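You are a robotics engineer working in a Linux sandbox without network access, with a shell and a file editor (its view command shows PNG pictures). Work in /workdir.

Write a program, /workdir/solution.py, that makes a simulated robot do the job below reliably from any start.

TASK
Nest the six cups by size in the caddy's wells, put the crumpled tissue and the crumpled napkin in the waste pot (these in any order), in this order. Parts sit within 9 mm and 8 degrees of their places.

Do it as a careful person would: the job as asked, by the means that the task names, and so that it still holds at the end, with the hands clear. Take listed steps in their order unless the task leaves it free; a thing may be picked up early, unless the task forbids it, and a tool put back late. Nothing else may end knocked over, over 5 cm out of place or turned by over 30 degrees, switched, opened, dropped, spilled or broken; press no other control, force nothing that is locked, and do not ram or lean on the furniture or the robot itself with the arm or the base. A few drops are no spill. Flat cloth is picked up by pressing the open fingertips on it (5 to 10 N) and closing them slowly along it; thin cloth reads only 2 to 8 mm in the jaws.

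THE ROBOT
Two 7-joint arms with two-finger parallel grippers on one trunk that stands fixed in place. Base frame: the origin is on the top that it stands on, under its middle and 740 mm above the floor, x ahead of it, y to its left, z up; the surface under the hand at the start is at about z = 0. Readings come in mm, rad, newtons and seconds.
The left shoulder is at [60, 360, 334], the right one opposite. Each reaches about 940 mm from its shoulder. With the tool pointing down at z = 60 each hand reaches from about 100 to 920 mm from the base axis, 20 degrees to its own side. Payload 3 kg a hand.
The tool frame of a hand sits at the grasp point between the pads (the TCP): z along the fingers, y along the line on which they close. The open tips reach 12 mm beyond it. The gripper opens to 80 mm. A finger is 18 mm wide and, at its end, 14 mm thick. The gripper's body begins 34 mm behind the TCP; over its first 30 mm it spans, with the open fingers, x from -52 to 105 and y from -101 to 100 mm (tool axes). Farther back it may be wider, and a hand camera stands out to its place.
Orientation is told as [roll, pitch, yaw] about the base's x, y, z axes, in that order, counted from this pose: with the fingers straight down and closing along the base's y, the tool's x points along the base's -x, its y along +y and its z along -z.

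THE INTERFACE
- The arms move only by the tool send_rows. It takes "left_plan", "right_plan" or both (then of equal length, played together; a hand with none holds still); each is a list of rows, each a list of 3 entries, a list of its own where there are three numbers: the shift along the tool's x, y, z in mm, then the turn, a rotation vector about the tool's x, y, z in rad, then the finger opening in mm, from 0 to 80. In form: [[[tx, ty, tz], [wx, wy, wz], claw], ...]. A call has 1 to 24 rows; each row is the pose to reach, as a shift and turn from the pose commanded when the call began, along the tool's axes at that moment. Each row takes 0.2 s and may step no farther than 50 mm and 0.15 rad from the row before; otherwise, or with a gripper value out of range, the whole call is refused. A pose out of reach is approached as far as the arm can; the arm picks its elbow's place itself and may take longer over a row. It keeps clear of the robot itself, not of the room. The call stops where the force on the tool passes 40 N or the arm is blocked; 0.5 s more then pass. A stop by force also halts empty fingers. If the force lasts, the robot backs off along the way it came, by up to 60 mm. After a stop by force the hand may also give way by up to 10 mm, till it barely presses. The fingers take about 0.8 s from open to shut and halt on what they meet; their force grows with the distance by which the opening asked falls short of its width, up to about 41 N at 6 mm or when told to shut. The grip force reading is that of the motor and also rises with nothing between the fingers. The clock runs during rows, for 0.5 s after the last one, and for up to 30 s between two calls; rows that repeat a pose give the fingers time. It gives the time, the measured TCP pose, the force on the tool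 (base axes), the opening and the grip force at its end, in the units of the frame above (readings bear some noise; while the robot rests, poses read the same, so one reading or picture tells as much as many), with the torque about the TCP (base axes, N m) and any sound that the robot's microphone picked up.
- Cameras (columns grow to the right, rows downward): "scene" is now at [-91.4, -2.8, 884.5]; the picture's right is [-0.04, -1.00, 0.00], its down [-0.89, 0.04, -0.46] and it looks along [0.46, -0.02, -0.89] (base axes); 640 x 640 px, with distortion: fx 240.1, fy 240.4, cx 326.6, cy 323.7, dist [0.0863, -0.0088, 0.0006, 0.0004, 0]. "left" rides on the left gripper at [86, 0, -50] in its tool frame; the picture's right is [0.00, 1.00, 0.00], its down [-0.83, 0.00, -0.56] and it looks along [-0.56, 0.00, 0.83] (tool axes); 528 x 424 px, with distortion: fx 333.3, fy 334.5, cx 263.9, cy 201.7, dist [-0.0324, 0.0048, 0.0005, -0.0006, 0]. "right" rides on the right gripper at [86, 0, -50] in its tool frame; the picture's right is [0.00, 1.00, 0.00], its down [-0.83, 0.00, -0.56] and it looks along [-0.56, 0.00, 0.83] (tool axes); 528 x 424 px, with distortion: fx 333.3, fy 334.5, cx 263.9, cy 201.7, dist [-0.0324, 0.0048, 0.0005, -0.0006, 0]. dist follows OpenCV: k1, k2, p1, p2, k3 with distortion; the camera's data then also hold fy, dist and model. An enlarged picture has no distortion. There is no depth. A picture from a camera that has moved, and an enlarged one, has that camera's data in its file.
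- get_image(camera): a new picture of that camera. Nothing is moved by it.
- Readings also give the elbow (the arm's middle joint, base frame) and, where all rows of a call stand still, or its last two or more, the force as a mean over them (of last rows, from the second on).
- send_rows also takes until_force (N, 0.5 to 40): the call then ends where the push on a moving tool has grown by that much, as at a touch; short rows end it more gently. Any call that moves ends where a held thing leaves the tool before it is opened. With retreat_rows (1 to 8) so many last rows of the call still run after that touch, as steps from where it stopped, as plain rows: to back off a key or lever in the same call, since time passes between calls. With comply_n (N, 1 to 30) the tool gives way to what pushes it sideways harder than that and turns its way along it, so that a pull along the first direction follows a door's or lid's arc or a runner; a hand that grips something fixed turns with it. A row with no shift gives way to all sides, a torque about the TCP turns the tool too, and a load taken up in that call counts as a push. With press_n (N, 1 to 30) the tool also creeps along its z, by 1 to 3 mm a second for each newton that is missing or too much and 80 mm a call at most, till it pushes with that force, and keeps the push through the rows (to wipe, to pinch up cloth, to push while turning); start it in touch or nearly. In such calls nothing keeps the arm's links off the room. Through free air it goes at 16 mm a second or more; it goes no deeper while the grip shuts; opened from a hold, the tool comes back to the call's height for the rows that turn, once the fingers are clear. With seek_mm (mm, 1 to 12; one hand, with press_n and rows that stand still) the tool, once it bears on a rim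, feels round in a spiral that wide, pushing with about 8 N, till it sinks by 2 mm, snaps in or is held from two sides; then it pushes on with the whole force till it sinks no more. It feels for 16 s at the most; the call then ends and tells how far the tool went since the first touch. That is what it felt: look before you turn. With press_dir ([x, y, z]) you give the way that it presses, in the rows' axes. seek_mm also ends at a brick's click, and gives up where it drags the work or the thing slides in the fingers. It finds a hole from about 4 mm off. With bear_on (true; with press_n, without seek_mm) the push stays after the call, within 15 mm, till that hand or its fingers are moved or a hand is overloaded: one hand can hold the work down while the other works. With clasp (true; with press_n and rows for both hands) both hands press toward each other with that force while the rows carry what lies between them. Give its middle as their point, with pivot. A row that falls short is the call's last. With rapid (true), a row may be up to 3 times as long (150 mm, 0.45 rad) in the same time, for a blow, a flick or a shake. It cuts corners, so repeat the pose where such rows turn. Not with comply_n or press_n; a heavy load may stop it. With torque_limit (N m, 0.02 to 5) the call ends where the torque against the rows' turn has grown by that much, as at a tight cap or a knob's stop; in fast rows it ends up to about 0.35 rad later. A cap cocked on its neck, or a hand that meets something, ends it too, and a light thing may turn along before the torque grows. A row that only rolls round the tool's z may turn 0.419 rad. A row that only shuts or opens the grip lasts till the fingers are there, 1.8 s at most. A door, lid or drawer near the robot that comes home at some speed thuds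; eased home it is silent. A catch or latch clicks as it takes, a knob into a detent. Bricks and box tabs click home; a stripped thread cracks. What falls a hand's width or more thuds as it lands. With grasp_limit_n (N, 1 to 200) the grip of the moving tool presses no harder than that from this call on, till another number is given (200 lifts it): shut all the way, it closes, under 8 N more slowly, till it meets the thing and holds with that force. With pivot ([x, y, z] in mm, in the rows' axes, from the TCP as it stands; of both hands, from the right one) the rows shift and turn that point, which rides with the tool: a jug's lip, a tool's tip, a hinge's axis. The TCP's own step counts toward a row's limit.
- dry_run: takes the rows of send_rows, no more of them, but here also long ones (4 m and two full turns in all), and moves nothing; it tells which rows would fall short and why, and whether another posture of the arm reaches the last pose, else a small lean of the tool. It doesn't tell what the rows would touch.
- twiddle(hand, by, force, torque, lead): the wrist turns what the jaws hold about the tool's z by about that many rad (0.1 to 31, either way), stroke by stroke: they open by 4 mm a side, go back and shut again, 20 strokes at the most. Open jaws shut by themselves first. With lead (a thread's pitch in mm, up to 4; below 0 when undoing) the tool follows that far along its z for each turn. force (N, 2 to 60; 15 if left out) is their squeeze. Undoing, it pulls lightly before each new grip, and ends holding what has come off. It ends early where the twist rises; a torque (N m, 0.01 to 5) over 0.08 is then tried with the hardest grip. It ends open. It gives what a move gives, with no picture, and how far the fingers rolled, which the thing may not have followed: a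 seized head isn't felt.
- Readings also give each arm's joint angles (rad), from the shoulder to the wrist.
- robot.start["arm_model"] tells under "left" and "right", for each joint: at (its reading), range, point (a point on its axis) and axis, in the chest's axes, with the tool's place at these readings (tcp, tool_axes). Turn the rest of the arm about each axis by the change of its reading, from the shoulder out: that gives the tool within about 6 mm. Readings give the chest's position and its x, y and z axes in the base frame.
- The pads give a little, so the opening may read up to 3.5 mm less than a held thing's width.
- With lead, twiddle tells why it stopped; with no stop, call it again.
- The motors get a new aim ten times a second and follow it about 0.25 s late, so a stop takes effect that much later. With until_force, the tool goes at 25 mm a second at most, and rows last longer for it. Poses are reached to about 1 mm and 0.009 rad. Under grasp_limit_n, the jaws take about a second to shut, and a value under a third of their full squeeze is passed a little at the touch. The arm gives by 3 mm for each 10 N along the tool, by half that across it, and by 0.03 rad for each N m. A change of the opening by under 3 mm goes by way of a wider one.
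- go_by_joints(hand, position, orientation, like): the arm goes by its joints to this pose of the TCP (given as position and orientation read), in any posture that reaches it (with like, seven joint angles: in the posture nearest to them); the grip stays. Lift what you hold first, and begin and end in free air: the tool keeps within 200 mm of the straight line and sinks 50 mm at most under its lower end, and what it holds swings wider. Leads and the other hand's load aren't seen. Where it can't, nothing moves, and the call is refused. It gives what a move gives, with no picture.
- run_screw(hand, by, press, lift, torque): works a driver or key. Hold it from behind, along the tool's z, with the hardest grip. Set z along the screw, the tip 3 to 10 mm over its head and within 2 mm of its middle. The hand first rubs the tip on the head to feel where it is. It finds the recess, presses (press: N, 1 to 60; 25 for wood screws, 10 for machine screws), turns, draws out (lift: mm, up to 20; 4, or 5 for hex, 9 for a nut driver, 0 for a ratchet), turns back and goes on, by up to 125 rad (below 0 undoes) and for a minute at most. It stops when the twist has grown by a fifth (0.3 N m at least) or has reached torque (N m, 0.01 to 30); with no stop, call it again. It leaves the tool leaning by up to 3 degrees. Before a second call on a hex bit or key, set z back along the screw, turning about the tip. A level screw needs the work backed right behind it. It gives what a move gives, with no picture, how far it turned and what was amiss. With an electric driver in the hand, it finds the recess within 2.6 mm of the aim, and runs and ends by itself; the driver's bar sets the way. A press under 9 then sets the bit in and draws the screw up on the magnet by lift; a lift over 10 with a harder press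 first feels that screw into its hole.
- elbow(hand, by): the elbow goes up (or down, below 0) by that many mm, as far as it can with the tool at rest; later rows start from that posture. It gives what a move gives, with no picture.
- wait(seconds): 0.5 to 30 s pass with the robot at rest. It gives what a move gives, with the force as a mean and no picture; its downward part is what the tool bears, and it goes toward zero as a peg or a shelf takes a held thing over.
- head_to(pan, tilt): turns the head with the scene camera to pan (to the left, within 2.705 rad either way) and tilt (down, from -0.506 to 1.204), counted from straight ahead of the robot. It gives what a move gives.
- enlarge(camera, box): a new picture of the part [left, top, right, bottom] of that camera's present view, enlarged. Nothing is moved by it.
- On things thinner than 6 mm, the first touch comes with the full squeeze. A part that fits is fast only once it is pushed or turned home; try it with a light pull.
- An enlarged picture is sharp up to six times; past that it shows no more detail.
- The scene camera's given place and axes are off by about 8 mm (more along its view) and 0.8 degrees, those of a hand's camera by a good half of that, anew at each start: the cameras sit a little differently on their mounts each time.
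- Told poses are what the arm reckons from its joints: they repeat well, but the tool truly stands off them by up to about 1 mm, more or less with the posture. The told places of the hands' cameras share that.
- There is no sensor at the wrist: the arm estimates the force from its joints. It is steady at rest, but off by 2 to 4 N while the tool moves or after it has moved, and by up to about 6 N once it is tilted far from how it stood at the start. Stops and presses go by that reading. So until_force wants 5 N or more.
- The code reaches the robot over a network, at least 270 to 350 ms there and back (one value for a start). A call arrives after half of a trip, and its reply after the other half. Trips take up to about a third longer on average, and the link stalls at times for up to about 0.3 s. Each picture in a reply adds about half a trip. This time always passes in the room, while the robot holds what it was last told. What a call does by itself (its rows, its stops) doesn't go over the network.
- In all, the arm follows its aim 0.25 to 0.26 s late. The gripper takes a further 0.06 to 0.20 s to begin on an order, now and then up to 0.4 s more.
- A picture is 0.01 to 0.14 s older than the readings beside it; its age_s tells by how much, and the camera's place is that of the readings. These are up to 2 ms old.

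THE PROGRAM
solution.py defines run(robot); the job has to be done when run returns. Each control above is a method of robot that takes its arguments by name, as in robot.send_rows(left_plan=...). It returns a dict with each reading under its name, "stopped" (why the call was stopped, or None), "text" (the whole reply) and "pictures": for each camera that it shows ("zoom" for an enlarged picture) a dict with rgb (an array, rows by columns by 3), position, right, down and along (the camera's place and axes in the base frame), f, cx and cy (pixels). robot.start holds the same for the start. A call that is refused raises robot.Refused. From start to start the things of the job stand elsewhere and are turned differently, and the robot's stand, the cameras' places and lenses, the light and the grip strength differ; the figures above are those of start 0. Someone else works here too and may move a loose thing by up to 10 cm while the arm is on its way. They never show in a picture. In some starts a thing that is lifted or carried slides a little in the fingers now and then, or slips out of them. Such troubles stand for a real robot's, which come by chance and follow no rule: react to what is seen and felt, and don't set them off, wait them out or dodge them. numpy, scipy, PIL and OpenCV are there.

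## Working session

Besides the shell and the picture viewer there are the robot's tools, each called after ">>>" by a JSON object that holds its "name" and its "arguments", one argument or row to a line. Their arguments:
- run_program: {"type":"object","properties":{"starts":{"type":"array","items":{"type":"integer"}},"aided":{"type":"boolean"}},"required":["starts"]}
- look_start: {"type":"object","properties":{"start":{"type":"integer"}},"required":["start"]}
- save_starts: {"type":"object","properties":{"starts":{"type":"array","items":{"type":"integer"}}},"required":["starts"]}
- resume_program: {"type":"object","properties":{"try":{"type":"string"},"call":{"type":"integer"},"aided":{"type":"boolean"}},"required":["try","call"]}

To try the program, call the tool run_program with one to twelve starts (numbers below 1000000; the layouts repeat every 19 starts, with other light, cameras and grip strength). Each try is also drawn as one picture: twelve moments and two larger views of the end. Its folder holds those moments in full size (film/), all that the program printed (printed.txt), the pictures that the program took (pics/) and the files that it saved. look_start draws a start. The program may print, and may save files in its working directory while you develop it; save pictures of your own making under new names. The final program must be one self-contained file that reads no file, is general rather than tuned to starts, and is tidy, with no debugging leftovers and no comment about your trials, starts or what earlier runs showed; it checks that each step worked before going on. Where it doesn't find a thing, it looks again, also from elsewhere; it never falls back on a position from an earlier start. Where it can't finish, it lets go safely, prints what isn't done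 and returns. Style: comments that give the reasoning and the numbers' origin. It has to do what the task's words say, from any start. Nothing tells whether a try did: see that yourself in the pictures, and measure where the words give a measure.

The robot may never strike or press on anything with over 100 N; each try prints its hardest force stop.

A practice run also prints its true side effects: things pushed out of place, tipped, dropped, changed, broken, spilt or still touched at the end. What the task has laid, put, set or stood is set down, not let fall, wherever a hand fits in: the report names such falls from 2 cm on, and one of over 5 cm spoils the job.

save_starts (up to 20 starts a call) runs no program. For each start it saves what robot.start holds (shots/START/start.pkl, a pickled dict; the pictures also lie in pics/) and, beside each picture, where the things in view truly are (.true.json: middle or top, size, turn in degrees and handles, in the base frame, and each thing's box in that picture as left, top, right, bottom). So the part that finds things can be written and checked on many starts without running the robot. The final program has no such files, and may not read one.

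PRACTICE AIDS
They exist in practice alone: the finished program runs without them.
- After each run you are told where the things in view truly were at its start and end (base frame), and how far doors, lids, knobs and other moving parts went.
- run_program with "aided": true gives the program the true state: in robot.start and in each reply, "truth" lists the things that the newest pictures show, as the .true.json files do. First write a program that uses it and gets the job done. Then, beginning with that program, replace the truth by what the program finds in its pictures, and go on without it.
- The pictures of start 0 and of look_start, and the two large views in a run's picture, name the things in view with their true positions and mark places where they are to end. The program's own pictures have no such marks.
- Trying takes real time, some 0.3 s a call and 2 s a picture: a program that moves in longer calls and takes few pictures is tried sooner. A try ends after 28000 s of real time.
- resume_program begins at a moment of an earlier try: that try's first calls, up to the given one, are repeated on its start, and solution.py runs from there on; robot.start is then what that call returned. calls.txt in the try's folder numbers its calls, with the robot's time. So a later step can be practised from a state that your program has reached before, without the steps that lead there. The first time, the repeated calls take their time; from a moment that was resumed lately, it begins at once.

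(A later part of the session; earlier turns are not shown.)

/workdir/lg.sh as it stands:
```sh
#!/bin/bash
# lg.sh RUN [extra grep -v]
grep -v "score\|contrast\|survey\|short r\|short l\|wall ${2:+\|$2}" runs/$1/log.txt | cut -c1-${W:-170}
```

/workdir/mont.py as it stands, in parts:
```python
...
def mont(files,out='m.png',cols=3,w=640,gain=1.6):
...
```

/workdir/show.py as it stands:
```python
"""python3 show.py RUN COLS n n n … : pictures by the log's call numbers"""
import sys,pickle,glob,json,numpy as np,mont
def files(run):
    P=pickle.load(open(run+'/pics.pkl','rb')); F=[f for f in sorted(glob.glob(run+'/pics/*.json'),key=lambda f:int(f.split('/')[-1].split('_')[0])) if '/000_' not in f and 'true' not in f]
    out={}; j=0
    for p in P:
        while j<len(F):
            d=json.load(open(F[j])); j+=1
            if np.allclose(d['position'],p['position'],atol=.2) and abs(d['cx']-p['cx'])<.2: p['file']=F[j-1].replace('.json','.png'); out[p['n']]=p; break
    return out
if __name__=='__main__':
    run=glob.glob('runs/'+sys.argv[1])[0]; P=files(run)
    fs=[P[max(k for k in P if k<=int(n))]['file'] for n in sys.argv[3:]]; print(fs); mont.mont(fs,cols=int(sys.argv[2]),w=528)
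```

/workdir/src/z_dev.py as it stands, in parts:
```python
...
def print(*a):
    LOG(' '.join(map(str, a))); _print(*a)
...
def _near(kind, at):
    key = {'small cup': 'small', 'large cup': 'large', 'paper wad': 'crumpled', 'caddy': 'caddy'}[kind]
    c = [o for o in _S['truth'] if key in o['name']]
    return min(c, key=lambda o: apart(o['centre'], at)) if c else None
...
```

View /workdir/m.png

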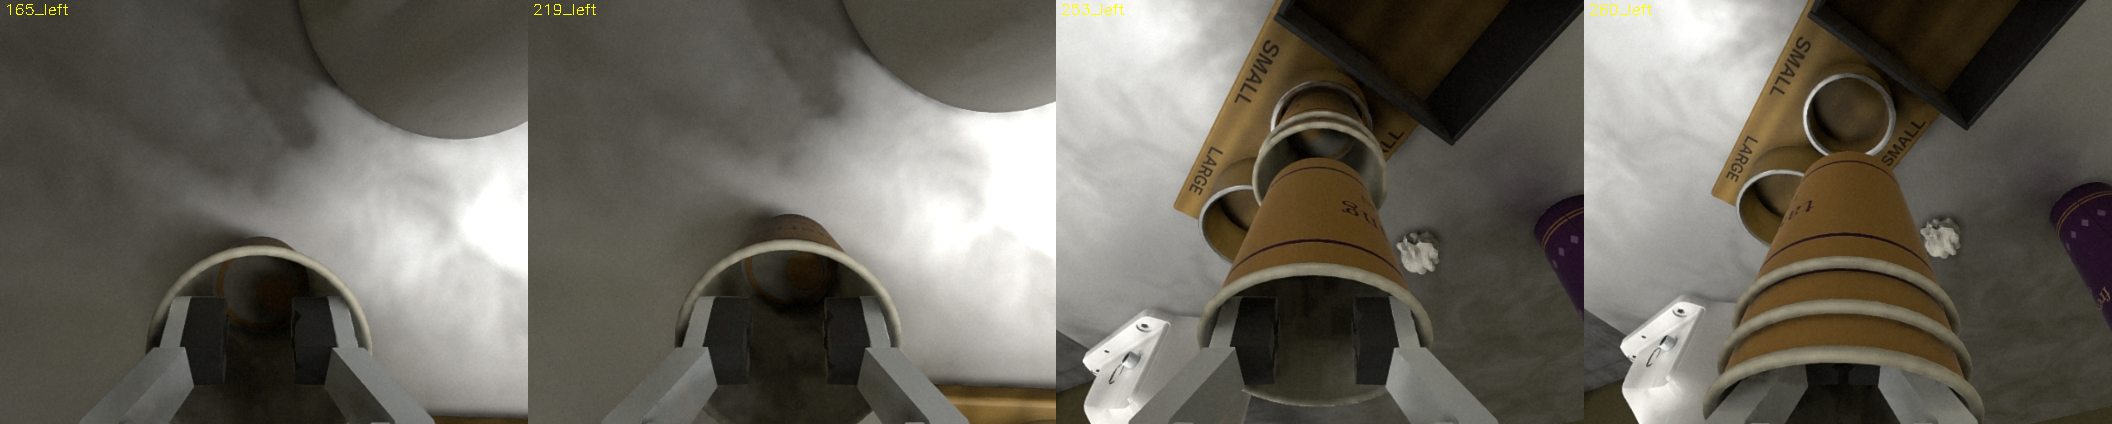

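```bash
cd /workdir && for r in 1 2 5 12 14; do echo == $r; W=150 ./lg.sh 029_start$r "dry\|true:\|hold slid\|foot moved\|seen \|searching\|stack off" | sed 's/^ *[0-9.]* //; s/paper wad/wad/; s/ cup at//; s/cost [0-9.]* //; s/force.*//' | grep -v "recount\|mouth ((\|near ring ((0.[5-9]" | sed -n '/ASIDE\|0.55\|0.43\|large/,$p' | head -${N:-58} ; done | head -210
```

```text
== 1
#128 plan right small [ 167. -221.] pick yaw 0.79 lean 0.55 room 33 place yaw -1.05 lean [0.   0.55] z 66 room 37 refusals 8
#132 near ring ((0.31), (28.8)) of 0.46
#136 spread gap 21.8 bias 3.5
#150 plan left small [479. -40.] pick yaw -2.62 lean 0.00 room 26 place yaw -2.62 lean [0. 0.] z 98 room 39 refusals 0
#159 spread gap 22.7 bias 0.0
#168 seated short 6.3 
#169 pressed to 1.6 
#178 plan right large [162. 125.] pick yaw 0.79 lean 0.00 room 155 place yaw 0.79 lean [0. 0.] z 165 room 97 refusals 0
#186 spread gap 54.3 bias -1.5
#195 seated short 1.7 
#204 plan left large [533. 105.] pick yaw -2.62 lean 0.00 room 81 place yaw -2.62 lean [0. 0.] z 178 room 41 refusals 0
#213 spread gap 54.6 bias -1.5
#222 seated short 4.2 
#231 plan left large [ 340. -310.] pick yaw -3.93 lean 0.15 room 110 place yaw -3.14 lean [0.   0.15] z 191 room 36 refusals 0
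#240 spread gap 54.3 bias 2.0
#247 mouth None
#251 plan left large [ 338. -308.] pick yaw -3.15 lean 0.14 room 204 place yaw -3.14 lean [0.   0.15] z 191 room 36 refusals 0
#253 mouth None
#255 plan left large [ 338. -308.] pick yaw -3.14 lean 0.04 room 207 place yaw -3.14 lean [0.   0.15] z 191 room 36 refusals 0
#261 seated short 123.0 
#264 plan left large [ 338. -308.] pick yaw -3.14 lean -0.25 room 200 place yaw -3.14 lean [0.   0.15] z 191 room 36 refusals 0
#264 carry setback: the large cup doesn't go into its place
#270 Setback: the large cup doesn't go into its place.
#288 plan left large [ 340. -309.] pick yaw -3.93 lean 0.15 room 110 place yaw -3.14 lean [0.   0.15] z 191 room 36 refusals 0
#297 spread gap 54.0 bias -0.5
#306 seated short 44.9 
#310 plan left large [ 339. -307.] pick yaw -3.14 lean 0.19 room 202 place yaw -3.14 lean [0.   0.15] z 191 room 36 refusals 0
#316 seated short 28.1 
#319 plan left large [ 339. -307.] pick yaw -3.13 lean 0.19 room 202 place yaw -3.14 lean [0.   0.15] z 191 room 36 refusals 0
#321 mouth None
#324 plan left large [ 339. -307.] pick yaw -3.14 lean 0.19 room 201 place yaw -3.14 lean [0.   0.15] z 191 room 36 refusals 0
#324 carry setback: the large cup doesn't go into its place
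#330 Setback: the large cup doesn't go into its place.
#348 plan left large [ 344. -305.] pick yaw -3.93 lean 0.15 room 110 place yaw -3.14 lean [0.   0.15] z 191 room 36 refusals 0
#357 spread gap 53.8 bias -1.0
#366 seated short 6.5 
#367 pressed to 2.3 
#377 plan right wad at [297. 324.] pick yaw 3.40 lean 0.15 room 49 place yaw 1.55 lean [-0.  -0.1] z 48 room 10 refusals 0
#381 plan right wad at [300. 324.] pick yaw 2.09 lean 0.00 room 54 place yaw 1.55 lean [-0.  -0.1] z 48 room 10 refusals 0
#384 Setback: the wad is no longer where it was.
#391 plan right wad at [297. 324.] pick yaw 3.14 lean 0.15 room 49 place yaw 1.55 lean [-0.  -0.1] z 48 room 10 refusals 0
#395 plan right wad at [300. 324.] pick yaw 2.09 lean 0.00 room 54 place yaw 1.55 lean [-0.  -0.1] z 48 room 10 refusals 0
#398 Setback: the wad is no longer where it was.
#404 plan left wad at [298. 324.] pick yaw 0.00 lean 0.45 room 37 place yaw -1.59 lean [0.  0.2] z 53 room 12 refusals 0
#407 plan left wad at [300. 326.] pick yaw -0.00 lean 0.45 room 37 place yaw -1.59 lean [0.  0.2] z 53 room 12 refusals 0
#413 wad gap 34.7
#417 plan left wad at [300. 326.] pick yaw -1.59 lean 0.20 room 124 place yaw -1.57 lean [0.  0.2] z 53 room 12 refusals 0
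#421 pot edge 20 points, [1.52 2.13]
#423 pot gap 34.2 z 53.0 short 0.0
#426 pot change [3124, 2368, 1924, 1282]
#432 plan left wad at [ 310. -412.] pick yaw -3.93 lean 0.30 room 43 place yaw -1.59 lean [0.  0.3] z 57 room 10 refusals 0
#436 plan left wad at [ 310. -414.] pick yaw -3.93 lean 0.30 room 43 place yaw -1.59 lean [0.  0.3] z 57 room 10 refusals 0
#438 STOP send_rows stopped in row 2 (left hand): the arm was blocked (arm near the other arm); the commanded pose is now the measured one
#438 Setback: the left arm stopped short (stopped in row 2 (left hand): the arm was blocked (arm near the other arm); the commanded pose is now
#445 plan left wad at [ 310. -412.] pick yaw -4.19 lean 0.45 room 36 place yaw -1.59 lean [0.  0.3] z 57 room 10 refusals 0
#449 plan left wad at [ 312. -414.] pick yaw -4.19 lean 0.45 room 36 place yaw -1.59 lean [0.  0.3] z 57 room 10 refusals 0
#455 wad gap 39.5
#457 STOP send_rows stopped in row 6 (left hand): the arm was blocked (arm near the other arm); the commanded pose is now the measured one
== 2
#130 plan right small [ 191. -242.] pick yaw 1.31 lean 0.43 room 14 place yaw -0.52 lean [0.   0.43] z 66 room 33 refusals 11
#134 near ring ((0.34), (29.1)) of 0.50
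#138 spread gap 22.5 bias -0.5
#152 plan left small [481. -39.] pick yaw -2.36 lean 0.00 room 30 place yaw -2.36 lean [0. 0.] z 98 room 39 refusals 0
#161 spread gap 23.1 bias -0.5
#170 seated short 6.3 
#171 pressed to -0.0 
#179 plan right large [ 488. -292.] pick yaw 0.26 lean 0.00 room 137 place yaw 0.26 lean [0. 0.] z 165 room 85 refusals 0
#187 spread gap 54.6 bias -1.5
#196 seated short 1.0 
#204 plan left large [475. 123.] pick yaw -2.88 lean 0.00 room 115 place yaw -2.88 lean [0. 0.] z 178 room 41 refusals 0
#213 spread gap 54.3 bias -1.0
#222 seated short 4.7 
#231 plan right large [208. 155.] pick yaw 0.52 lean 0.00 room 79 place yaw 0.52 lean [0. 0.] z 191 room 41 refusals 0
#239 spread gap 54.6 bias 0.5
#248 seated short 9.4 
#249 pressed to 7.1 
#259 plan left wad at [387. 286.] pick yaw 0.00 lean 0.15 room 49 place yaw -1.66 lean [0.  0.2] z 53 room 12 refusals 0
#262 plan left wad at [388. 288.] pick yaw -1.83 lean 0.00 room 54 place yaw -1.66 lean [0.  0.2] z 53 room 12 refusals 0
#268 wad gap 32.7
#272 plan left wad at [388. 285.] pick yaw -1.66 lean 0.20 room 125 place yaw -1.64 lean [0.  0.2] z 53 room 12 refusals 0
#276 pot edge 22 points, [1.52 1.84]
#278 pot gap 32.7 z 53.2 short 0.4
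#281 pot change [3365, 2844, 2427, 1680]
#288 plan left wad at [ 351. -358.] pick yaw -3.93 lean 0.30 room 29 place yaw -1.66 lean [0.  0.3] z 57 room 10 refusals 0
#292 plan left wad at [ 354. -360.] pick yaw -3.93 lean 0.30 room 32 place yaw -1.66 lean [0.  0.3] z 57 room 10 refusals 0
#298 wad gap 33.0
#303 plan left wad at [ 352. -354.] pick yaw -1.66 lean 0.30 room 128 place yaw -1.64 lean [0.  0.3] z 57 room 10 refusals 0
#307 pot edge 12 points, [1.64 1.92]
#309 pot gap 33.0 z 57.9 short 1.8
#312 pot change [2481, 1924, 1539, 1112]
#325 The job is done.
== 5
#128 plan right small [ 109. -221.] pick yaw 1.57 lean 0.55 room 14 place yaw 3.67 lean [0.   0.55] z 66 room 36 refusals 8
#133 near ring ((0.44), (29.4)) of 0.47
#137 spread gap 21.9 bias 5.5
#151 plan left small [439.   1.] pick yaw -2.62 lean 0.00 room 31 place yaw -2.62 lean [0. 0.] z 98 room 39 refusals 0
#160 spread gap 22.4 bias 0.5
#169 seated short 5.7 
#170 pressed to 2.7 
#178 plan left large [483. 158.] pick yaw -2.36 lean 0.00 room 82 place yaw -2.36 lean [0. 0.] z 165 room 63 refusals 0
#187 spread gap 53.8 bias -2.5
#196 seated short 1.6 
#204 plan left large [ 353. -257.] pick yaw -3.40 lean 0.00 room 67 place yaw -3.40 lean [0. 0.] z 178 room 41 refusals 0
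#213 spread gap 54.0 bias -2.0
#222 seated short 5.0 
#230 plan right large [293. 130.] pick yaw 0.52 lean 0.15 room 74 place yaw 0.52 lean [0.   0.15] z 191 room 36 refusals 0
#238 spread gap 53.6 bias 0.0
#247 seated short 7.2 
#248 pressed to 6.0 
#267 plan right wad at [213. 266.] pick yaw 3.14 lean -0.30 room 33 place yaw 3.21 lean [0.  0.2] z 53 room 12 refusals 7
#270 Setback: the wad is no longer where it was.
#287 plan right wad at [214. 266.] pick yaw 3.14 lean -0.30 room 33 place yaw 3.21 lean [0.  0.2] z 53 room 12 refusals 7
#290 Setback: the wad is no longer where it was.
#309 plan right wad at [214. 266.] pick yaw 3.14 lean -0.30 room 33 place yaw 3.21 lean [0.  0.2] z 53 room 12 refusals 8
#312 Setback: the wad is no longer where it was.
#331 plan right wad at [214. 266.] pick yaw 3.14 lean -0.30 room 33 place yaw 3.21 lean [0.  0.2] z 53 room 12 refusals 8
#334 Setback: the wad is no longer where it was.
#353 plan right wad at [214. 266.] pick yaw 3.14 lean -0.15 room 49 place yaw 3.21 lean [0.  0.2] z 53 room 12 refusals 8
#360 plan right wad at [215. 265.] pick yaw 2.62 lean -0.15 room 49 place yaw 3.21 lean [0.  0.2] z 53 room 12 refusals 3
#363 Setback: the wad is no longer where it was.
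#382 plan right wad at [213. 266.] pick yaw 3.14 lean -0.30 room 33 place yaw 3.21 lean [0.  0.2] z 53 room 12 refusals 8
#385 Setback: the wad is no longer where it was.
#388 Not done: only 0 of the 2 wads are in the caddy.
#388 The job could not be finished and checked.
== 12
#126 plan right small [ 183. -236.] pick yaw 0.79 lean 0.55 room 34 place yaw 0.79 lean [0.   0.55] z 66 room 67 refusals 6
#128 Setback: the small cup is no longer where it was.
#164 plan right small [ 183. -236.] pick yaw 0.79 lean 0.55 room 34 place yaw 0.79 lean [0.   0.55] z 66 room 67 refusals 6
#166 Setback: the small cup is no longer where it was.
#202 plan right small [ 183. -236.] pick yaw 0.79 lean 0.55 room 34 place yaw 0.79 lean [0.   0.55] z 66 room 67 refusals 6
#204 Setback: the small cup is no longer where it was.
#240 plan right small [ 183. -236.] pick yaw 0.79 lean 0.55 room 34 place yaw 0.79 lean [0.   0.55] z 66 room 67 refusals 6
#242 Setback: the small cup is no longer where it was.
#279 plan right small [ 183. -236.] pick yaw 0.79 lean 0.55 room 34 place yaw 0.79 lean [0.   0.55] z 66 room 67 refusals 7
#283 near ring ((0.28), (28.8)) of 0.43
#287 spread gap 19.2 bias 4.0
#301 plan left small [481.   1.] pick yaw -2.88 lean 0.00 room 58 place yaw -2.88 lean [0. 0.] z 98 room 39 refusals 0
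#310 spread gap 22.7 bias -0.5
#319 seated short 6.6 
#320 pressed to 1.7 
#328 plan left large [346. 179.] pick yaw -0.52 lean 0.15 room 60 place yaw -1.57 lean [0.   0.15] z 165 room 100 refusals 0
#336 spread gap 53.8 bias 2.5
#345 seated short 0.6 
#353 plan left large [ 363. -315.] pick yaw -3.93 lean 0.15 room 133 place yaw -3.40 lean [0.   0.15] z 178 room 36 refusals 0
#362 spread gap 54.1 bias -2.0
#371 seated short 6.2 
#372 pressed to 3.6 
#409 plan left large [195. 251.] pick yaw -0.79 lean 0.55 room 147 place yaw -1.31 lean [0.   0.55] z 151 room 113 refusals 4
#417 spread gap 49.9 bias -10.5
#420 Setback: the fingers are not in the large cup.
#454 plan left large [194. 252.] pick yaw -0.79 lean 0.55 room 148 place yaw -1.31 lean [0.   0.55] z 151 room 113 refusals 4
#462 spread gap 50.2 bias -9.0
#465 Setback: the fingers are not in the large cup.
#500 plan left large [193. 253.] pick yaw -0.79 lean 0.55 room 148 place yaw -1.31 lean [0.   0.55] z 151 room 113 refusals 5
#508 spread gap 50.2 bias -10.0
#511 Setback: the fingers are not in the large cup.
#546 plan left large [193. 253.] pick yaw -0.79 lean 0.55 room 148 place yaw -1.31 lean [0.   0.55] z 151 room 113 refusals 5
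#554 spread gap 50.6 bias -6.5
#568 plan left large [478.   9.] pick yaw -2.88 lean 0.00 room 128 place yaw -2.88 lean [0. 0.] z 191 room 41 refusals 0
#577 spread gap 54.7 bias -1.5
#586 seated short 6.3 
#587 pressed to 3.4 
#595 plan left wad at [426. 334.] pick yaw -2.09 lean 0.00 room 54 place yaw -2.40 lean [-0.  -0.1] z 48 room 10 refusals 0
#598 plan left wad at [426. 334.] pick yaw -1.83 lean 0.00 room 54 place yaw -2.40 lean [-0.  -0.1] z 48 room 10 refusals 0
#604 wad gap 33.3
#608 plan left wad at [426. 334.] pick yaw -2.40 lean -0.10 room 127 place yaw -2.40 lean [-0.  -0.1] z 48 room 10 refusals 0
#612 pot edge 20 points, [1.25 1.73]
#614 pot gap 33.3 z 48.1 short 0.0
#617 pot change [2381, 1396, 897, 450]
#625 plan right wad at [ 232. -326.] pick yaw 0.79 lean 0.45 room 37 place yaw 0.75 lean [0.  0.3] z 57 room 10 refusals 2
#642 plan right wad at [ 232. -329.] pick yaw 0.26 lean 0.45 room 37 place yaw 0.75 lean [0.  0.3] z 57 room 10 refusals 14
#648 wad gap 32.3
#652 plan right wad at [ 232. -327.] pick yaw 0.75 lean 0.30 room 128 place yaw 0.73 lean [0.  0.3] z 57 room 10 refusals 0
#656 pot edge 11 points, [1.52 2.35]
#658 pot gap 32.3 z 57.0 short 0.1
#661 pot change [2273, 1641, 1392, 1193]
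#673 The job is done.
== 14
#135 plan left small [ 224. -341.] pick yaw 0.52 lean 0.55 room 39 place yaw -1.31 lean [0.   0.55] z 66 room 39 refusals 9
#140 near ring ((0.32), (28.1)) of 0.40
#144 spread gap 18.5 bias None
#147 Setback: the fingers are not in the small cup.
#194 plan right small [ 224. -342.] pick yaw 0.52 lean 0.55 room 39 place yaw -0.79 lean [0.   0.55] z 66 room 23 refusals 16
#198 near ring ((0.34), (29.1)) of 0.42
#202 spread gap 18.9 bias 1.5
#217 plan left small [438.  -0.] pick yaw -3.14 lean 0.00 room 27 place yaw -3.14 lean [0. 0.] z 98 room 39 refusals 0
#226 spread gap 21.8 bias 0.0
#235 seated short 6.5 
#236 pressed to 1.5 
#246 plan left large [570. 114.] pick yaw -2.62 lean 0.00 room 44 place yaw -2.62 lean [0. 0.] z 165 room 97 refusals 0
#255 spread gap 53.3 bias -1.0
#264 seated short 1.6 
#274 plan left large [329. 112.] pick yaw -1.83 lean 0.15 room 128 place yaw -1.83 lean [0.   0.15] z 178 room 36 refusals 0
#282 spread gap 53.3 bias 0.5
#291 seated short 4.1 
#300 plan right large [ 444. -308.] pick yaw 1.31 lean 0.30 room 113 place yaw 1.31 lean [0.  0.3] z 191 room 30 refusals 0
#308 spread gap 50.7 bias 3.0
#313 mouth None
#316 plan right large [ 443. -307.] pick yaw 1.31 lean 0.26 room 200 place yaw 1.31 lean [0.  0.3] z 191 room 30 refusals 0
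#318 mouth None
#320 plan right large [ 443. -307.] pick yaw 1.31 lean 0.16 room 203 place yaw 1.31 lean [0.  0.3] z 191 room 30 refusals 0
#322 mouth None
#324 plan right large [ 443. -307.] pick yaw 1.31 lean 0.06 room 212 place yaw 1.31 lean [0.  0.3] z 191 room 30 refusals 0
#324 carry setback: the large cup doesn't go into its place
#330 Setback: the large cup doesn't go into its place.
#345 plan right large [ 443. -306.] pick yaw 1.31 lean 0.30 room 113 place yaw 1.31 lean [0.  0.3] z 191 room 30 refusals 0
#353 spread gap 50.7 bias 2.5
#358 mouth None
#361 plan right large [ 443. -305.] pick yaw 1.31 lean 0.27 room 200 place yaw 1.31 lean [0.  0.3] z 191 room 30 refusals 0
```

```bash
cd /workdir && grep -v "score\|dry\|survey" runs/029_start1/log.txt | awk '{n=substr($2,2)+0} n>=240 && n<=324' | grep -v "plan\|short l" | cut -c1-130 | sed 's/^ *[0-9.]* //'; python3 show.py 029_start1 4 240 242 247 253 257 259 304 321
```

```text
#240 rim contrast 1.69
#240 spread gap 54.3 bias 2.0
#242 rim contrast 1.69
#242 hold slid 0.0 gap 54.3
#242 foot contrast 0.25
#242    foot moved [-16.   0.   0.]
#242    true: mid err [-10.1   1.2  -1. ] tilt 1 (seen 6.0) foot z err 0.0
#245 rim contrast 1.59
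#245 hold slid 3.5 gap 54.6
#245 foot contrast 0.41
#245    foot moved [13.5 13.   0. ]
#245 mouth (([324.8, -20.6]), ([-2. ,  1.2]), (0.5), (0.31))
#247 rim contrast 1.61
#247 hold slid -3.5 gap 54.6
#247 foot contrast 0.49
#247    foot moved [15.5  0.   0. ]
#247 mouth None
#253 rim contrast 1.64
#253 hold slid -5.0 gap 54.6
#253 foot contrast 0.47
#253    foot moved [15.5  6.   0. ]
#253 mouth None
#257 rim contrast 1.59
#257 hold slid -3.5 gap 54.6
#257 foot contrast 0.73
#257    foot moved [15.5 -4.   0. ]
#257 mouth (([324. , -20.6]), ([-2.9, -1.4]), (0.75), (0.39))
#259 rim contrast 1.46
#259 hold slid -3.0 gap 54.6
#259 foot contrast 0.86
#259    foot moved [15.5 -3.   0. ]
#259 mouth (([323. , -20.6]), ([-1.,  0.]), (1.0), (0.47))
#261 seated short 123.0 force [-0.1  0.2  1.2]
#264 carry setback: the large cup doesn't go into its place
#266 rim contrast 1.58
#266 hold slid 3.0 gap 54.6
#266 foot contrast 0.48
#266    foot moved [15.5 -0.5  0. ]
#266    true: mid err [-1.7  0.6  1.2] tilt 6 (seen 5.7) foot z err 5.8
#270 Setback: the large cup doesn't go into its place.
#277 stack off [ 1.5 -0.5] rim over [21.8 12.8  3.8]
#277 recount small cup 3
#282 stack off [-0.2  0.2] rim over [ 14.   1. -12.]
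#282 recount large cup 2
#291 seen large cup [ 340.5 -307.8] err [-0.5  1.2]
#293 near ring ((0.72), (44.8)) of 0.67
#293 seen large cup [ 338.9 -307.3] err [-2.1  1.7]
#297 rim contrast 1.72
#297 spread gap 54.0 bias -0.5
#299 rim contrast 1.71
#299 hold slid 0.5 gap 54.0
#299 foot contrast 0.25
#299    foot moved [-10.   0.   0.]
#299    true: mid err [-7.3  1.6  0.3] tilt 0 (seen 3.7) foot z err 0.3
#302 rim contrast 1.64
#302 hold slid -1.0 gap 54.0
#302 mouth (([324.9, -20.3]), ([-1.9,  1.5]), (0.75), (0.47))
#304 rim contrast 1.64
#304 hold slid 1.5 gap 54.0
#304 mouth (([324.9, -20.8]), ([ 0. , -0.5]), (0.75), (0.48))
#306 seated short 44.9 force [ 0.8 -0.8 -1.6]
#312 rim contrast 1.57
#312 hold slid -0.5 gap 54.0
#312 mouth (([325.1, -19.5]), ([-0.9, -0.2]), (0.5), (0.51))
#314 rim contrast 1.54
#314 hold slid -1.5 gap 54.0
#314 mouth (([325.3, -19.6]), ([ 0.2, -0.1]), (0.25), (0.5))
#316 seated short 28.1 force [-1.1 -2.2  0.6]
#321 rim contrast 1.55
#321 hold slid -3.0 gap 54.0
#321 foot contrast 0.28
#321    foot moved [15.5  4.5  0. ]
#321 mouth None
#324 carry setback: the large cup doesn't go into its place
['runs/029_start1/pics/279_left.png', 'runs/029_start1/pics/281_left.png', 'runs/029_start1/pics/286_left.png', 'runs/029_start1/pics/293_left.png', 'runs/029_start1/pics/297_left.png', 'runs/029_start1/pics/299_left.png', 'runs/029_start1/pics/347_left.png', 'runs/029_start1/pics/365_left.png']
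```

View /workdir/m.png

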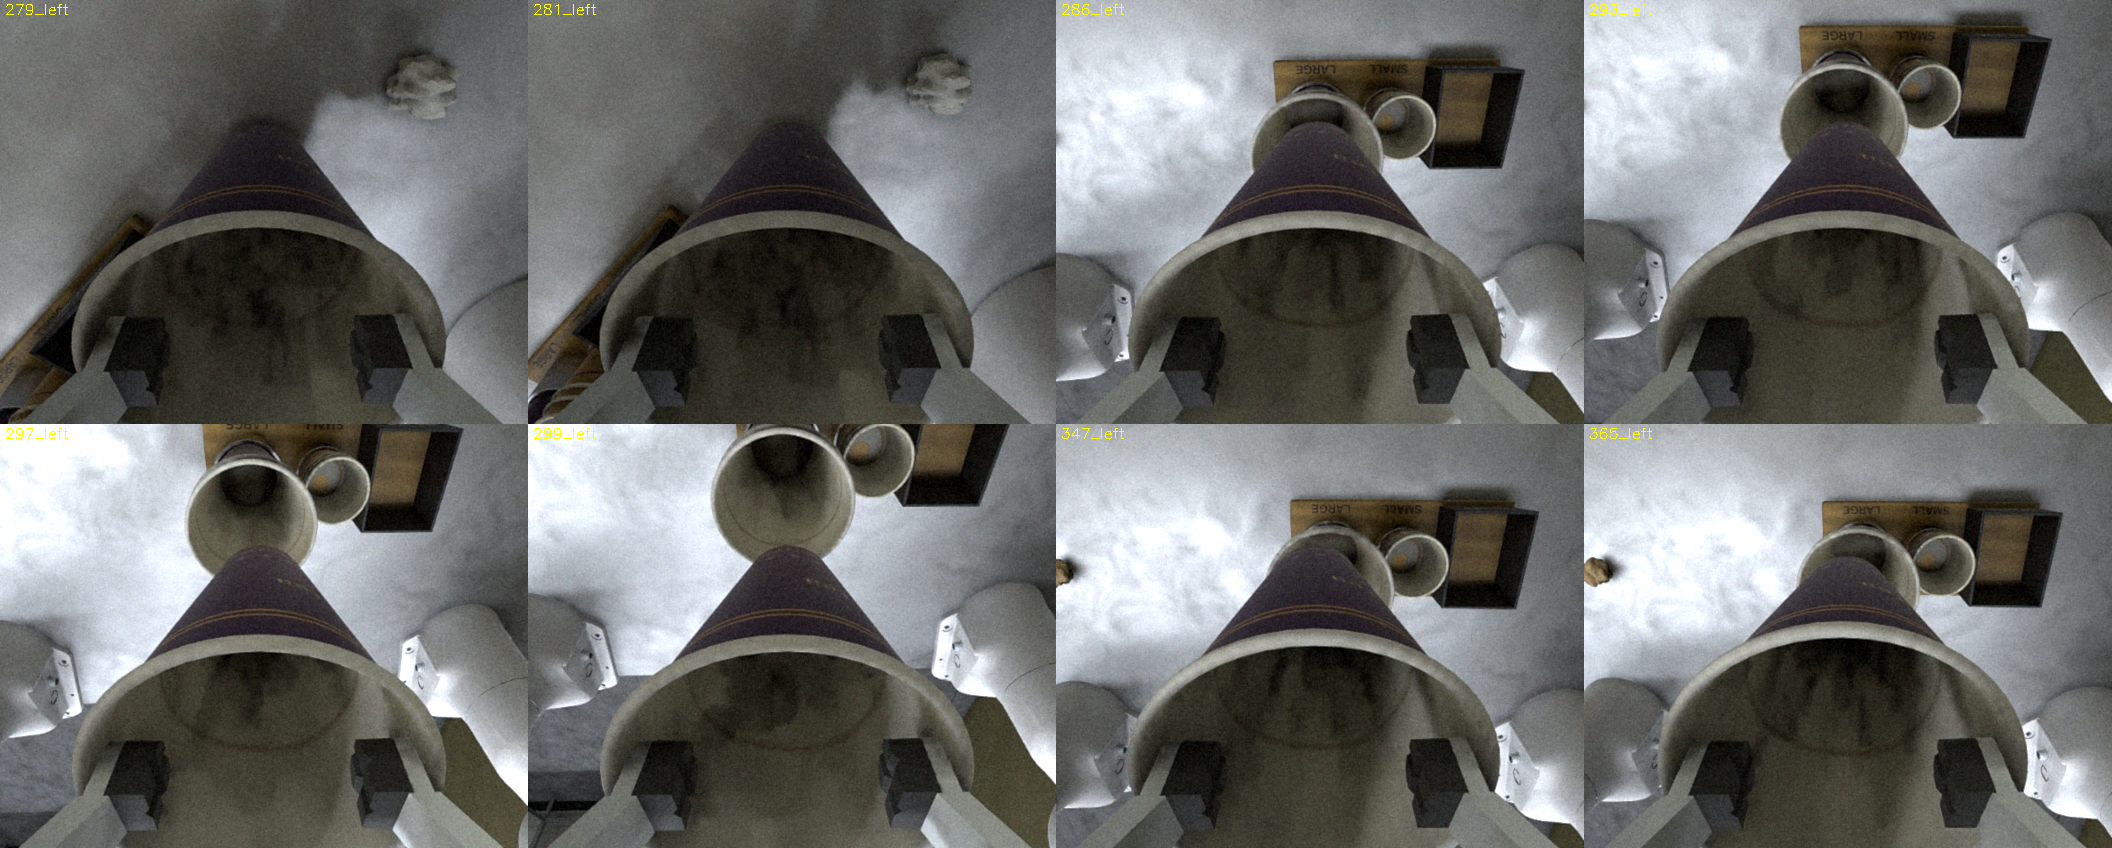

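```bash
cd /workdir && cat > t23.py <<'E'
import re,glob,numpy as np,collections
R=collections.defaultdict(list)
for f in sorted(glob.glob('runs/01[5-9]*/log.txt')+glob.glob('runs/02*/log.txt')):
    L=open(f).read().split('\n'); plan=None
    for i,l in enumerate(L):
        m=re.search(r'plan (\w+) (\w+) cup .* pick yaw \S+ lean (\S+)',l)
        if m: plan=(m[2],float(m[3]))
        m=re.search(r'spread gap (\S+) bias (\S+)',l)
        if m:
            t=' '.join(L[i+1:i+7]); a=re.search(r'foot moved \[(.*?)\]',t); b=re.search(r'mid err \[(.*?)\] tilt (\d+)',t); s=re.search(r'hold slid (\S+)',t)
            if a and b:
                fm=np.array(a[1].split(),float)[:2]; me=np.array(b[1].split(),float)[:2]
                R[plan].append('%.1f/t%s/e%.1f/f%.1f/s%s'%(float(m[1]),b[2],np.linalg.norm(me-fm/2),np.linalg.norm(fm),s[1]))
for k in sorted(R): print(k,len(R[k]),' '.join(R[k][-14:]))
E
python3 t23.py
```

```text
('large', 0.0) 18 54.4/t0/e1.3/f1.5/s-0.5 54.2/t1/e1.6/f1.6/s0.5 54.2/t0/e1.1/f1.1/s0.0 54.4/t0/e1.1/f1.1/s0.0 53.9/t1/e0.7/f2.5/s0.0 54.3/t0/e1.9/f2.5/s0.5 54.6/t0/e3.1/f3.6/s0.0 54.7/t0/e0.6/f0.5/s0.0 53.3/t0/e1.3/f2.7/s0.0 54.6/t0/e1.7/f2.8/s0.0 54.3/t0/e2.1/f2.5/s-0.5 54.6/t0/e1.2/f1.1/s-1.0 53.8/t0/e2.0/f1.8/s0.5 54.0/t0/e1.4/f1.8/s0.0
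('large', 0.15) 9 54.6/t1/e0.7/f0.7/s0.0 54.2/t0/e1.3/f2.5/s0.5 54.3/t1/e2.4/f16.0/s0.0 54.0/t0/e2.8/f10.0/s0.5 53.8/t0/e2.3/f15.5/s1.0 53.8/t0/e0.9/f0.5/s-0.5 54.1/t0/e0.5/f1.1/s1.0 53.3/t0/e1.6/f2.2/s-2.0 53.6/t0/e1.6/f2.8/s-0.5
('large', 0.3) 4 54.2/t1/e2.2/f3.0/s-1.0 50.7/t2/e2.4/f4.6/s1.0 50.7/t2/e2.7/f5.5/s2.0 52.9/t1/e3.0/f3.6/s2.5
('small', 0.0) 37 22.4/t0/e0.9/f1.1/s0.0 22.7/t0/e0.9/f0.7/s0.0 21.8/t1/e0.2/f0.5/s0.0 22.2/t0/e1.7/f1.6/s-0.5 21.8/t0/e2.0/f1.8/s0.0 22.1/t0/e2.0/f2.1/s-0.5 21.8/t1/e1.3/f0.7/s0.0 21.8/t0/e2.0/f1.4/s0.0 23.1/t1/e1.5/f1.0/s0.0 22.8/t1/e1.1/f0.7/s0.0 23.1/t0/e1.2/f1.6/s0.0 22.6/t0/e1.1/f0.7/s0.0 22.4/t1/e1.5/f1.0/s-0.5 22.4/t0/e0.6/f0.5/s0.0
('small', 0.15) 2 22.4/t0/e2.0/f0.5/s0.5 22.4/t0/e2.3/f0.5/s0.0
('small', 0.43) 2 21.4/t2/e0.8/f2.5/s0.0 22.5/t1/e0.3/f1.1/s0.5
('small', 0.55) 4 21.8/t4/e2.1/f4.3/s1.5 19.2/t5/e1.4/f5.4/s7.5 18.9/t4/e2.2/f3.8/s2.5 21.9/t3/e0.7/f2.5/s0.5
```

```bash
cd /workdir && cat > t24.py <<'E'
import sys,glob,show,mont
fs=[]
for a in sys.argv[2:]:
    run,n=a.split(':'); P=show.files(glob.glob('runs/'+run)[0]); fs.append(P[max(k for k in P if k<=int(n))]['file'])
print(fs); mont.mont(fs,cols=int(sys.argv[1]),w=480)
E
grep -v "score\|dry\|survey" runs/029_start14/log.txt | tail -32 | cut -c1-150; python3 t24.py 4 029_start1:384 029_start1:398 029_start5:270 029_start5:363 029_start12:128 029_start12:281 029_start14:495 029_start14:502
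```

```text
 723.9 #441 pot change [2695, 1549, 942, 597]
 730.9 #446 plan right paper wad at [ 438. -420.] cost 12.2 pick yaw -0.52 lean 0.00 room 54 place yaw -0.63 lean [0.  0.3] z 57 room 10 refusals 0
 737.5 #448 seen paper wad [ 436. -419.] err [-1.  2.]
 737.5 #449 plan right paper wad at [ 436. -419.] cost 10.6 pick yaw 1.31 lean 0.00 room 54 place yaw -0.63 lean [0.  0.3] z 57 room 10 refusals 0
 745.7 #452 Setback: the paper wad is no longer where it was.
 752.2 #457 plan right paper wad at [ 438. -420.] cost 12.6 pick yaw -0.52 lean 0.00 room 54 place yaw -0.63 lean [0.  0.3] z 57 room 10 refusals 0
 759.0 #459 seen paper wad [ 436.5 -419.5] err [-0.5  1.5]
 759.0 #460 plan right paper wad at [ 436. -420.] cost 10.9 pick yaw 0.79 lean 0.00 room 54 place yaw -0.63 lean [0.  0.3] z 57 room 10 refusals 0
 766.4 #463 seen paper wad [ 438.5 -419.5] err [1.5 1.5]
 772.5 #466 STOP send_rows stopped in row 1 (right hand): the held thing left the tool; the commanded pose is now the measured one
 772.5 #466 short right goal [ 438.6 -419.6   20.9] now [ 438.6 -419.9   20.9]: stopped in row 1 (right hand): the held thing left the tool; the comma
 772.5 #466 wad gap 26.3
 779.3 #470 plan right paper wad at [ 438. -420.] cost 8.8 pick yaw -0.63 lean 0.30 room 129 place yaw -0.63 lean [0.  0.3] z 57 room 10 refusals 0
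 784.4 #474 pot edge 14 points, [1.56 1.93]
 788.3 #476 short right goal [ 289.  -175.3   57. ] now [ 288.5 -175.6   81.2]: stopped in row 4 (right hand): the force on the tool changed by as muc
 788.3 #476 pot gap 25.9 z 81.2 short 24.2
 791.3 #478 pot change [185, 132, 115, 97]
 794.0 #482 plan right paper wad at [ 438. -420.] cost 8.8 pick yaw -0.63 lean 0.30 room 128 place yaw -0.63 lean [0.  0.3] z 57 room 10 refusals 0
 799.0 #486 pot edge 14 points, [1.55 1.74]
 803.1 #488 short right goal [ 288.1 -174.4   57. ] now [ 288.3 -174.1   77.9]: stopped in row 4 (right hand): the force on the tool changed by as muc
 803.1 #488 pot gap 25.5 z 77.9 short 20.9
 806.1 #490 pot change [67, 8, 0, 0]
 808.7 #494 plan right paper wad at [ 438. -420.] cost 8.8 pick yaw -0.63 lean 0.30 room 127 place yaw -0.63 lean [0.  0.3] z 57 room 10 refusals 0
 813.8 #498 pot edge 14 points, [1.48 1.81]
 818.2 #500 short right goal [ 289.  -175.2   57. ] now [ 290.9 -176.5   68.4]: stopped in row 5 (right hand): the force on the tool changed by as muc
 818.2 #500 pot gap 21.5 z 68.4 short 11.4
 822.8 #503 pot change [1243, 713, 403, 228]
 835.0 #510 stack off [-0.1  1.8] rim over [23.9 14.9  5.9]
 835.0 #510 recount small cup 3
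 837.8 #513 stack off [-0.4 -0.2] rim over [31.9 18.9  5.9]
 837.8 #513 recount large cup 3
 843.0 #515 The job is done.
['runs/029_start1/pics/432_right.png', 'runs/029_start1/pics/447_right.png', 'runs/029_start5/pics/310_right.png', 'runs/029_start5/pics/408_right.png', 'runs/029_start12/pics/155_right.png', 'runs/029_start12/pics/315_right.png', 'runs/029_start14/pics/543_right.png', 'runs/029_start14/pics/548_right.png']
```

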